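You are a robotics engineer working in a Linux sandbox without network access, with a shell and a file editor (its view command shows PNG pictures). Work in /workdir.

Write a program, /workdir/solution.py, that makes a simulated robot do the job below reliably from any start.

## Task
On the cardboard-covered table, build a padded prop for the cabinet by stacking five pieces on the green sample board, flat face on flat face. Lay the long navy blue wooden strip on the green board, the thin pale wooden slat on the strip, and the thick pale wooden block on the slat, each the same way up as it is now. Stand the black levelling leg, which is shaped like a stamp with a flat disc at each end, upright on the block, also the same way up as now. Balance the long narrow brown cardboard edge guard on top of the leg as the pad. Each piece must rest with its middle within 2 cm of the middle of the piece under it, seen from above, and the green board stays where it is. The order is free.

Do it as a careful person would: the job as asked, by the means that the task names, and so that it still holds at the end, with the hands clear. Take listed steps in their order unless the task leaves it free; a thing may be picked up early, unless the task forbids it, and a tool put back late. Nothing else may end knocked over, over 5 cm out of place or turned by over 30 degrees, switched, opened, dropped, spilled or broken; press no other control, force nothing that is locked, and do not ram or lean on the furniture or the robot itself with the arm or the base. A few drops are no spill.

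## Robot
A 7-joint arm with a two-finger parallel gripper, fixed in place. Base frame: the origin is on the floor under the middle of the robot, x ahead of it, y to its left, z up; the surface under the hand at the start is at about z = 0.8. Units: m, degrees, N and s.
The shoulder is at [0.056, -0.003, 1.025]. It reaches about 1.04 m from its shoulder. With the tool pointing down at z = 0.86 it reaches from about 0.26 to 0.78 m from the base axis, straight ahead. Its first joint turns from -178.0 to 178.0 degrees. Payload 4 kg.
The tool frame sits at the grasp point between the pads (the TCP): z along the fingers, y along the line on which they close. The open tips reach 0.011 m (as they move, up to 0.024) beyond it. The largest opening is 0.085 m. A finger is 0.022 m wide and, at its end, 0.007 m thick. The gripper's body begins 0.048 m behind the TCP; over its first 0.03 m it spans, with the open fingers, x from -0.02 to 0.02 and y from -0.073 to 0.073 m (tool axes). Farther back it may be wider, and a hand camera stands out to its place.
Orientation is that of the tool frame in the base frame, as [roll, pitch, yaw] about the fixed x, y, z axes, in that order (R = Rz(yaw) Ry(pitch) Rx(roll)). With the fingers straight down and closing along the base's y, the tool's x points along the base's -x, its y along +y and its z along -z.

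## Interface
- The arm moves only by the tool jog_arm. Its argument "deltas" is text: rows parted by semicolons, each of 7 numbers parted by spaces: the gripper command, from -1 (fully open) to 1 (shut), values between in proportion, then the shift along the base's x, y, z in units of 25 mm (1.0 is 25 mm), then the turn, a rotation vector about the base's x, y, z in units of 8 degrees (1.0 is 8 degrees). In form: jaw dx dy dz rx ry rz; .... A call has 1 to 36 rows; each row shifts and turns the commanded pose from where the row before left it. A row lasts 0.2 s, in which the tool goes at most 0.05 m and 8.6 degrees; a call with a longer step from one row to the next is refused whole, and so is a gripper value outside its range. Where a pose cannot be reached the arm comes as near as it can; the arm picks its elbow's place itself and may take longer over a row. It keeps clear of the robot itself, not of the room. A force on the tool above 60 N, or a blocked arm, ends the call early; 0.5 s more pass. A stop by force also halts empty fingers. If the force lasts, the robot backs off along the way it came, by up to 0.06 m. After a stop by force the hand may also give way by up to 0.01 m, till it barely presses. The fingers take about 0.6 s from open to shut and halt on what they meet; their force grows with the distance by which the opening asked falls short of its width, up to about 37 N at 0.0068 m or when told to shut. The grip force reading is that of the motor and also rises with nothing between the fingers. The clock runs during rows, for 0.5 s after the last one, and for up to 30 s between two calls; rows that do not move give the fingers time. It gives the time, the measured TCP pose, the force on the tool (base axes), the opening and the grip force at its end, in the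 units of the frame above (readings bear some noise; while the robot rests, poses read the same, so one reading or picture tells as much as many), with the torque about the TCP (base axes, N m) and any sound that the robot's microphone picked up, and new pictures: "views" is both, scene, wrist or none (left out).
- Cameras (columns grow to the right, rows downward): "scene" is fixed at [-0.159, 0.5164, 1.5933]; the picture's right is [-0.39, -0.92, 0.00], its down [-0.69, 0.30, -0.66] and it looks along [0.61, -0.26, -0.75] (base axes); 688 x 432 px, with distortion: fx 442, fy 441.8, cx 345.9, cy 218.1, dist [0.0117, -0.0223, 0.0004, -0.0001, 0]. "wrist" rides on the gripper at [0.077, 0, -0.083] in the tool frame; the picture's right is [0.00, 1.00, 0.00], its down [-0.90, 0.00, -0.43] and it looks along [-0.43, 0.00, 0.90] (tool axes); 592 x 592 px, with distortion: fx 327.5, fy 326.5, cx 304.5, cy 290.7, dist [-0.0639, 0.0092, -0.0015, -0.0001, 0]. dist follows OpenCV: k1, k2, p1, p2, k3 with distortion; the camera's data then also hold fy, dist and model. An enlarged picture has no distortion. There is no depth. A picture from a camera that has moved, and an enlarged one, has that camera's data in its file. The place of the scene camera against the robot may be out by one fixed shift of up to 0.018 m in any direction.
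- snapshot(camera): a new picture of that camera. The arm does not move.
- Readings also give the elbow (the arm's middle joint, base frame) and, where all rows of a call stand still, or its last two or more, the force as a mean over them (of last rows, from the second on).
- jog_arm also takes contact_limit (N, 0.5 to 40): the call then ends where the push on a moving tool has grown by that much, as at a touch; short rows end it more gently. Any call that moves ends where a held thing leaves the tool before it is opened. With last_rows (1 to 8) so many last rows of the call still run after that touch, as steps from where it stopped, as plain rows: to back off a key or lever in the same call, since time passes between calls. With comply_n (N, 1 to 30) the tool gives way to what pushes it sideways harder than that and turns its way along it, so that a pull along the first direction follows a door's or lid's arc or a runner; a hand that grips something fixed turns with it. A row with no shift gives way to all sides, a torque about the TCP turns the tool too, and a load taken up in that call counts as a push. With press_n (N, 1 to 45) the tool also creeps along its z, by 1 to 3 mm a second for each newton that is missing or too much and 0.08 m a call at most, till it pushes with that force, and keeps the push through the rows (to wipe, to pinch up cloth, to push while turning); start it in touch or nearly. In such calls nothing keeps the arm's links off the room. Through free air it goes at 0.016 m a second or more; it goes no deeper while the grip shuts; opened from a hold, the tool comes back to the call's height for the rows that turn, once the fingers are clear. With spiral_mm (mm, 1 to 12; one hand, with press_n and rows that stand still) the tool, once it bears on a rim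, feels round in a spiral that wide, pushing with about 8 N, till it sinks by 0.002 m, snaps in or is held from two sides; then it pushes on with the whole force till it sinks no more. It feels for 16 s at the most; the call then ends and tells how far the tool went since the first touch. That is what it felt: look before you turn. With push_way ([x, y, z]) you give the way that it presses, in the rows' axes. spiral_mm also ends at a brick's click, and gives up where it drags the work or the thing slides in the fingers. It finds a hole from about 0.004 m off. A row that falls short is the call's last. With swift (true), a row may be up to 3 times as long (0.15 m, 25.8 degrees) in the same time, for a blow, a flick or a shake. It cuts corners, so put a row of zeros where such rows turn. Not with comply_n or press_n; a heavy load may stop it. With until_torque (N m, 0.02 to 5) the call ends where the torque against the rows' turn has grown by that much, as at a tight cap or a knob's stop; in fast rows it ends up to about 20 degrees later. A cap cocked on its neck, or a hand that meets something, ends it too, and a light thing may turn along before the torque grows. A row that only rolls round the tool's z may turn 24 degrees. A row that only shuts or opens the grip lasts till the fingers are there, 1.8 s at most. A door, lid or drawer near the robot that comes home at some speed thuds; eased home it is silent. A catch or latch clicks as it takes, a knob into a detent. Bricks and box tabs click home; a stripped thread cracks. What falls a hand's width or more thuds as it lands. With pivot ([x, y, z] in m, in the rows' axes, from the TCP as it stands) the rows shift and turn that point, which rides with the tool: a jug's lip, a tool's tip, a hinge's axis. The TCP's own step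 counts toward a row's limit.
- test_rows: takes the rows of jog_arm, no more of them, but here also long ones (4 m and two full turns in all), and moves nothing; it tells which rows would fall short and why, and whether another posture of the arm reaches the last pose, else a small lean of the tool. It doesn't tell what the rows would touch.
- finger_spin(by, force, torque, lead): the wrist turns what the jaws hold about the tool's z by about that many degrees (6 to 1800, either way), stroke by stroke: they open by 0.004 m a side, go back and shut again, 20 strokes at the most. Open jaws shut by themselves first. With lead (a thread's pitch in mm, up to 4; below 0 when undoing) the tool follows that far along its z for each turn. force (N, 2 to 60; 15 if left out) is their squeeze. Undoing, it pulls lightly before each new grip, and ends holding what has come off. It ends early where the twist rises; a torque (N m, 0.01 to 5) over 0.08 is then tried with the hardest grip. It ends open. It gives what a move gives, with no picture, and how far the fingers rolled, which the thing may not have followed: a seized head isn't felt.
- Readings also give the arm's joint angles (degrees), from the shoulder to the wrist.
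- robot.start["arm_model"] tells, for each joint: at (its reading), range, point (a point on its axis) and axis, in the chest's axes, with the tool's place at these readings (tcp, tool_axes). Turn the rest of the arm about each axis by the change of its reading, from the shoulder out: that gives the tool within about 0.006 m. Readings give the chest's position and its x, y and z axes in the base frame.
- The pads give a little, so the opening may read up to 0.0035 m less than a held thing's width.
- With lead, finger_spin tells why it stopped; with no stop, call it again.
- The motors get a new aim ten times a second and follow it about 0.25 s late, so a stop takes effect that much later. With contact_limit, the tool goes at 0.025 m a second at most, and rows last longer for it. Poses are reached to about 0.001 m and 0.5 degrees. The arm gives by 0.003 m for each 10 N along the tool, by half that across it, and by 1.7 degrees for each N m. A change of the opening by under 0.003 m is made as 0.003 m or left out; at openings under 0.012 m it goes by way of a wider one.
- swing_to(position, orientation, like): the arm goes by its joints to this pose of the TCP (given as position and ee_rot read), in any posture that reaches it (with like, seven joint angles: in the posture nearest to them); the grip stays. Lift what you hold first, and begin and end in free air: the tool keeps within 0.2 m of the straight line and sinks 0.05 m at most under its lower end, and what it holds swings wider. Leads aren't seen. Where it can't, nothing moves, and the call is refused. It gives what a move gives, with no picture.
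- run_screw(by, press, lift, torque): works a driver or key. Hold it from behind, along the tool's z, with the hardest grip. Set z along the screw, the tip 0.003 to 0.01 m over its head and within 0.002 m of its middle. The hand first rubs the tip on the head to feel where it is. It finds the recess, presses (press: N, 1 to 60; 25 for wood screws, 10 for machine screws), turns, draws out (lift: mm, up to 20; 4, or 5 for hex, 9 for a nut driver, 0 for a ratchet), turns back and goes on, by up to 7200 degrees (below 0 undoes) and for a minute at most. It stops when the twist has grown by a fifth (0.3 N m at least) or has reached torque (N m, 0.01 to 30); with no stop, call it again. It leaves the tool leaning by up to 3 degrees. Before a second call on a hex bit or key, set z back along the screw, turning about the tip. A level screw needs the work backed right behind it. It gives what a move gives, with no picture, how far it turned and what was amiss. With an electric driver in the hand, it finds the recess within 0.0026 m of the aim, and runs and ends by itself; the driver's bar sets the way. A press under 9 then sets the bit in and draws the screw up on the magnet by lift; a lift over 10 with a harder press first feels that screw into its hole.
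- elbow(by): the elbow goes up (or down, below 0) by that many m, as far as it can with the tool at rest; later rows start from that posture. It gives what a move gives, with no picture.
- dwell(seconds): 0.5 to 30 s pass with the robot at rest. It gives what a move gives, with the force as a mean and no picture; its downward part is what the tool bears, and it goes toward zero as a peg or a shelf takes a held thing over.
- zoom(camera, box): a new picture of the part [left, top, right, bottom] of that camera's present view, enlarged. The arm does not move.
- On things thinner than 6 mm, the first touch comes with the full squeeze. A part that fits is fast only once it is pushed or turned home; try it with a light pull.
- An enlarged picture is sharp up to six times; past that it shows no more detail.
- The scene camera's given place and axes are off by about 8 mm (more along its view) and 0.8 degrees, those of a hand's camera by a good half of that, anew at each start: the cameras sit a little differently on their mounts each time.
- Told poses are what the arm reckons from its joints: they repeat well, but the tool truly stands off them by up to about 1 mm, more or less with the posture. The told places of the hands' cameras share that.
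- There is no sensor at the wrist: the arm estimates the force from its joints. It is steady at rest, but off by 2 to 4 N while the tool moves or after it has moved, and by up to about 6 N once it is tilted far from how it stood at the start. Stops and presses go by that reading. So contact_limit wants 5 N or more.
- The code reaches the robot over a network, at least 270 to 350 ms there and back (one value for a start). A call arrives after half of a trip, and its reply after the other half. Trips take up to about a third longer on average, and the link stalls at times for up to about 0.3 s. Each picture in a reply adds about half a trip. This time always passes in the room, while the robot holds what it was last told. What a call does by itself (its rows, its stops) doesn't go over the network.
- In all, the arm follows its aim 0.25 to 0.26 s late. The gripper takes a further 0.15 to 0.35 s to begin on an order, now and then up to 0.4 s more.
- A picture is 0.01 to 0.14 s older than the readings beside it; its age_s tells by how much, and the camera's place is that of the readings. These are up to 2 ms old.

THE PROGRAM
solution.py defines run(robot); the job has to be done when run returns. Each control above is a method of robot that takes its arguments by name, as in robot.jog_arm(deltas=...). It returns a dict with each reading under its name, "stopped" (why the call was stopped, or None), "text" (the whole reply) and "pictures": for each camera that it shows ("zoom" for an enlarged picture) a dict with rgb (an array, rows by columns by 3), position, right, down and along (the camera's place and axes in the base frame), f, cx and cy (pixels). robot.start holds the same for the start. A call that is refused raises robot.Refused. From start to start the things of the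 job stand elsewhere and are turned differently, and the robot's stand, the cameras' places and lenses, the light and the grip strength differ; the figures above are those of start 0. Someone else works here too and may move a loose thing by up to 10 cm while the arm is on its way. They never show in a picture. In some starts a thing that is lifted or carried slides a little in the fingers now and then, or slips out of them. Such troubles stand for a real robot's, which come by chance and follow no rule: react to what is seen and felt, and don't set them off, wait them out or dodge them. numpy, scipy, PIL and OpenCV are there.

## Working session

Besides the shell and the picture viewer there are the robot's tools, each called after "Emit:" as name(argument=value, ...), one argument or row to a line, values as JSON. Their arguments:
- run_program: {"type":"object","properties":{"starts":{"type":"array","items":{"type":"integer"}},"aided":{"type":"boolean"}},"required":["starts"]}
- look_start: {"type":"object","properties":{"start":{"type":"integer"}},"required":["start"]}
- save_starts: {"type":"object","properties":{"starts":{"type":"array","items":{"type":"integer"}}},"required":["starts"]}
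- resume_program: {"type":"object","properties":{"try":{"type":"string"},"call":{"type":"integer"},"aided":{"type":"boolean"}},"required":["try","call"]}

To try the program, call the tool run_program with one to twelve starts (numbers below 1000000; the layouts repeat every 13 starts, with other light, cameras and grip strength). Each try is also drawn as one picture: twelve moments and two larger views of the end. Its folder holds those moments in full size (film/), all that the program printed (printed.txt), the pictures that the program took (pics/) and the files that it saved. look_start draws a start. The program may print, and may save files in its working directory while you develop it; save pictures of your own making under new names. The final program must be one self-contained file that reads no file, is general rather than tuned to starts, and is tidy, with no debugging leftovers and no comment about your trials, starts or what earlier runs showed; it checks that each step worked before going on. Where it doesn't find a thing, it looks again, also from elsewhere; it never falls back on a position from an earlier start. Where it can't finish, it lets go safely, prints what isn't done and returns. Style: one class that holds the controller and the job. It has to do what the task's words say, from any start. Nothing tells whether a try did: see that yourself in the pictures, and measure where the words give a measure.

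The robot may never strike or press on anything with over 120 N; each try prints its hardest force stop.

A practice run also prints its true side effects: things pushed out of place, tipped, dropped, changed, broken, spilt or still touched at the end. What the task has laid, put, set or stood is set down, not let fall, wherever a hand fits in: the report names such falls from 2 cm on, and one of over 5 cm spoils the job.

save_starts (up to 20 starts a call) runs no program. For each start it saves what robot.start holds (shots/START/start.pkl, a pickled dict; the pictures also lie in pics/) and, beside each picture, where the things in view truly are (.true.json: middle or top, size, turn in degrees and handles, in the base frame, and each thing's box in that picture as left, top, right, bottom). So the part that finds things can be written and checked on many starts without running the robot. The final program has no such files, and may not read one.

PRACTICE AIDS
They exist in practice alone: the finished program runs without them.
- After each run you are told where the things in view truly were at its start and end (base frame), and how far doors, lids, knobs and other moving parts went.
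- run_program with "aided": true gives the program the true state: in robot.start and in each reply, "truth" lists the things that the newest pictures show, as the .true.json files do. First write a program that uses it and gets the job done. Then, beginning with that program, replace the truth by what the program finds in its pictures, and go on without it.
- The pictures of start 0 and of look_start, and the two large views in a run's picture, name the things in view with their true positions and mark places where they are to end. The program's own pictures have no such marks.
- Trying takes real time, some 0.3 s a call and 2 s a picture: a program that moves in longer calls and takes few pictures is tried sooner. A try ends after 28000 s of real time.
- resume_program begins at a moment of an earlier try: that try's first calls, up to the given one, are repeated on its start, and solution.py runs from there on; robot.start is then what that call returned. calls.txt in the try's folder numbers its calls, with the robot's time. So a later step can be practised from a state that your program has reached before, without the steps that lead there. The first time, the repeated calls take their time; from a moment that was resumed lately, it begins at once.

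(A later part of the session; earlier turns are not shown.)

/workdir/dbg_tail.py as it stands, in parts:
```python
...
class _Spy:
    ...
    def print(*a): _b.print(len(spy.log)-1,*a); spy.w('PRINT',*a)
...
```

View /workdir/v/slips030.png

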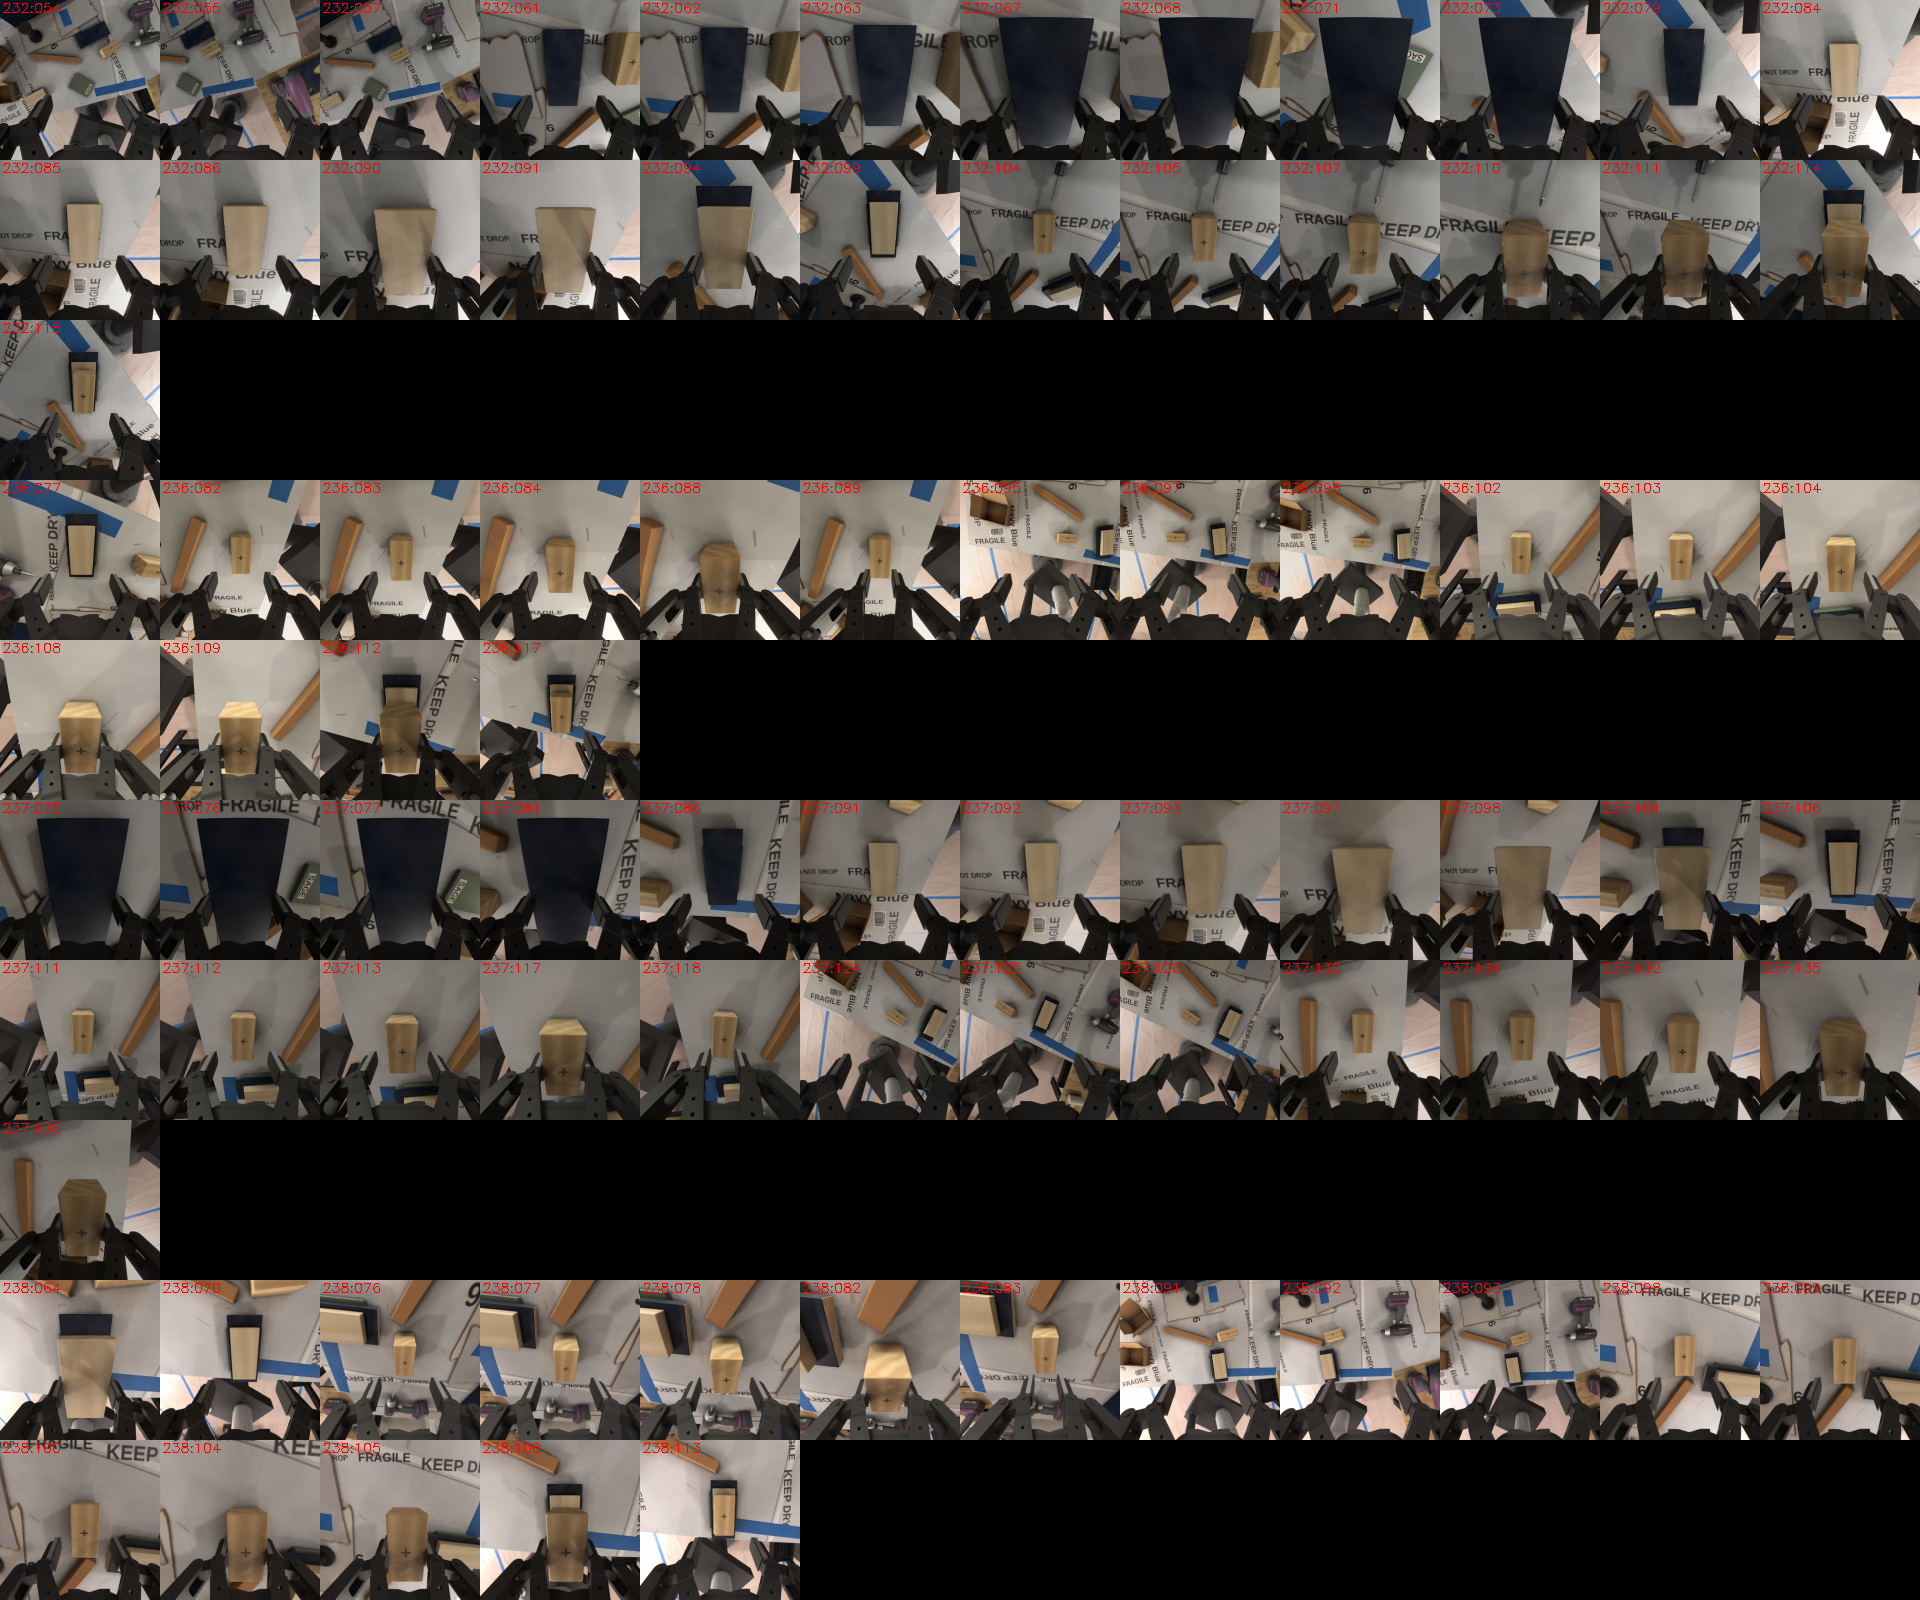

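```bash
cd /workdir && cmp solution.py final_candidate_3.py && cmp solution.py runs/030_start243/solution.py && echo "delivered == tested"; grep -n -E "^class |open\(|pickle|truth|imwrite|np\.save|import |print\(|sleep" solution.py; grep -n -i -E "start [0-9]|trial|earlier run|debug|todo|xxx" solution.py; sed -n 1,140p solution.py
```

```text
delivered == tested
7:from contextlib import suppress
8:from functools import lru_cache
9:from itertools import product
10:from types import SimpleNamespace
12:import cv2
13:import numpy as np
14:from scipy import ndimage
15:from scipy.optimize import least_squares
16:from scipy.spatial.transform import Rotation
720:class PropBuilder:
1498:                print(f"Looking again: {trouble}.")
1505:            print(f"Stopping: {trouble}.")
1511:        print("Not done: " + "; ".join(undone) + "." if undone else "The prop is built.")
"""Stacks strip, slat, block, levelling leg and edge guard on the green sample board.

The hand camera finds each piece by colour and measures it by fitting its known
outline. Grips and paths are chosen by reach and clearance, and every step is
checked by sight or touch before the next one begins.
"""
from contextlib import suppress
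from functools import lru_cache
from itertools import product
from types import SimpleNamespace

import cv2
import numpy as np
from scipy import ndimage
from scipy.optimize import least_squares
from scipy.spatial.transform import Rotation

UP = np.array([0.0, 0.0, 1.0])


# ---------------------------------------------------------------- poses (4 x 4)

def turn(axis, degrees):
    """Rotation matrix about the axis 'x', 'y' or 'z'."""
    return rotation(np.eye(3)["xyz".index(axis)] * np.radians(degrees))


def rotation(vector):
    return cv2.Rodrigues(np.asarray(vector, float))[0]


def rotation_vector(matrix):
    return Rotation.from_matrix(matrix).as_rotvec()


def pose(axes=np.eye(3), place=(0, 0, 0)):
    result = np.eye(4)
    result[:3, :3], result[:3, 3] = axes, place
    return result


def shifted(frame, shift):
    return pose(frame[:3, :3], frame[:3, 3] + shift)


def at_height(frame, height):
    return shifted(frame, UP * (height - frame[2, 3]))


def to_outer(frame, points):
    return points @ frame[:3, :3].T + frame[:3, 3]


def to_inner(frame, points):
    return (points - frame[:3, 3]) @ frame[:3, :3]


def unit(vectors):
    return vectors / (np.linalg.norm(vectors, axis=-1, keepdims=True) + 1e-12)


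def wrap(degrees, period=360):
    return (degrees + period / 2) % period - period / 2


def heading(vector):
    return np.degrees(np.arctan2(vector[1], vector[0]))


def direction(degrees):
    return turn("z", degrees)[:, 0]


def gap(first, second):
    """Distance between the origins of two poses, seen from above."""
    return np.linalg.norm(first[:2, 3] - second[:2, 3])


def difference(start, end):
    """The shift, and the turn as a rotation vector, that lead from one pose to another."""
    return (end - start)[:3, 3], rotation_vector(end[:3, :3] @ start[:3, :3].T)


def apart(first, second):
    """Distance (m) and angle (degrees) between two poses."""
    shift, swing = difference(first, second)
    return np.linalg.norm(shift), np.degrees(np.linalg.norm(swing))


def between(start, end, share):
    shift, swing = difference(start, end)
    return pose(rotation(share * swing) @ start[:3, :3], start[:3, 3] + share * shift)


def path(start, end, step, ease=False):
    """Poses from `start` (left out) to `end`, at most `step` and 7.5 degrees apart."""
    distance, angle = apart(start, end)
    count = int(max(distance / step, angle / 7.5) * (1.5 if ease else 1)) + 1
    shares = np.arange(1, count + 1) / count
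    return [between(start, end, s) for s in (shares ** 2 * (3 - 2 * shares) if ease else shares)]


def tool_pose(reading):
    axes = Rotation.from_euler("xyz", reading["ee_rot"], degrees=True).as_matrix()
    return pose(axes, reading["position"])


def tool_axes(yaw, lean):
    """Fingers down, camera on the side `yaw`, fingertips leaning towards that side."""
    return turn("z", yaw) @ turn("y", -lean) @ np.diag([1.0, -1.0, -1.0])


# ---------------------------------------------------------------- solids

def prism(outline, low, high):
    """Convex upright prism: corners, face planes, and edges with their two faces."""
    outline = np.asarray(outline, float)
    n = len(outline)
    side = np.roll(outline, -1, 0) - outline
    normals = np.vstack([unit(np.c_[side[:, 1], -side[:, 0], np.zeros(n)]), -UP, UP])
    corners = np.r_[np.c_[outline, np.full(n, low)], np.c_[outline, np.full(n, high)]]
    edges = []
    for i in range(n):
        j = (i + 1) % n
        edges += [(i, j, i, n), (n + i, n + j, i, n + 1), (j, n + j, i, j)]
    heights = corners @ normals.T
    on_face = heights > heights.max(0) - 1e-9
    return SimpleNamespace(corners=corners, normals=normals, offsets=heights.max(0),
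                           middles=on_face.T @ corners / on_face.sum(0)[:, None],
                           edges=np.array(edges))


def box(x, y, z):
    (x0, x1), (y0, y1) = sorted(x), sorted(y)
    return prism([(x0, y0), (x1, y0), (x1, y1), (x0, y1)], *z)


def cylinder(radius, low, high):
    return prism([radius * direction(a)[:2] for a in range(0, 360, 20)], low, high)
```

```bash
cd /workdir && python3 - <<'EOF'
import ast,re
src=open('solution.py').read()
t=ast.parse(src)
names=[n.name for n in ast.walk(t) if isinstance(n,ast.FunctionDef)]
names+=[x.id for n in t.body if isinstance(n,ast.Assign) for tg in n.targets for x in ast.walk(tg) if isinstance(x,ast.Name)]
names+=[(a.asname or a.name) for n in t.body if isinstance(n,(ast.Import,ast.ImportFrom)) for a in n.names]
print('unused:',[n for n in names if len(re.findall(r'\b'+n+r'\b',src))<2 and n!='__init__'])
EOF
grep -n "#" solution.py | cut -c1-130; cat runs/029_*/printed.txt runs/030_*/printed.txt | sort | uniq -c
```

```text
unused: []
21:# ---------------------------------------------------------------- poses (4 x 4)
113:# ---------------------------------------------------------------- solids
177:# From the bottom of the stack up. A piece's frame lies in its middle, x along it and
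178:# z up. Colours are log brightness, log red/green and log blue/green against the table.
207:# ---------------------------------------------------------------- the hand
210:CARD_SQUEEZE = 0.0055  # the cardboard guard would give under the full grip
270:    best_lean = 36 if name == "guard" else 0  # so that the camera sees the guard's far end
302:# ---------------------------------------------------------------- pictures
428:# ---------------------------------------------------------------- finding and measuring
608:# ---------------------------------------------------------------- the room
651:# ---------------------------------------------------------------- the arm
653:MAST = np.array([-0.055, 0.19])  # on the robot's stand, behind and to the left of the arm
718:# ---------------------------------------------------------------- the job
723:    HOVER = 0.1  # the hand comes to a grip, and leaves it, along its own axis from this far
724:    # Views round the table: bearing, radius, height, yaw against the bearing, lean.
732:        self.opening = FULL_OPENING  # as asked of the fingers
736:        self.bearing = self.bearing_of(work)[0]  # of the middle of the work
737:        self.area = None  # the part of the table that the pieces covered at first
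739:        self.leeway = 0.0  # how far plans may reach into the room's map, which overstates things
740:        self.at = {}  # pose of each piece, as last seen
741:        self.grasp = None  # the latest grip, which is the tool's pose in the piece's frame
742:        self.tried = []  # the tool's poses at earlier grips; a second try prefers another
743:        self.held = None  # name of the piece in the hand
745:    # ---- moving
857:    # ---- looking
866:        limit = 72  # beyond this bearing the raised arm would meet the mast
955:            loaded = self.load_on(name)  # then little of it shows, too little to tell its height
1006:    # ---- what lies where
1048:    # ---- planning
1119:            if name == "leg":  # after a slip it hangs lower, by its top disc
1288:    # ---- handling
1474:    # ---- the whole job
      6 Looking again: the block slipped out of the fingers.
      3 Looking again: the guard is not where it was.
      1 Looking again: the leg is not where it was.
     24 The prop is built.
```

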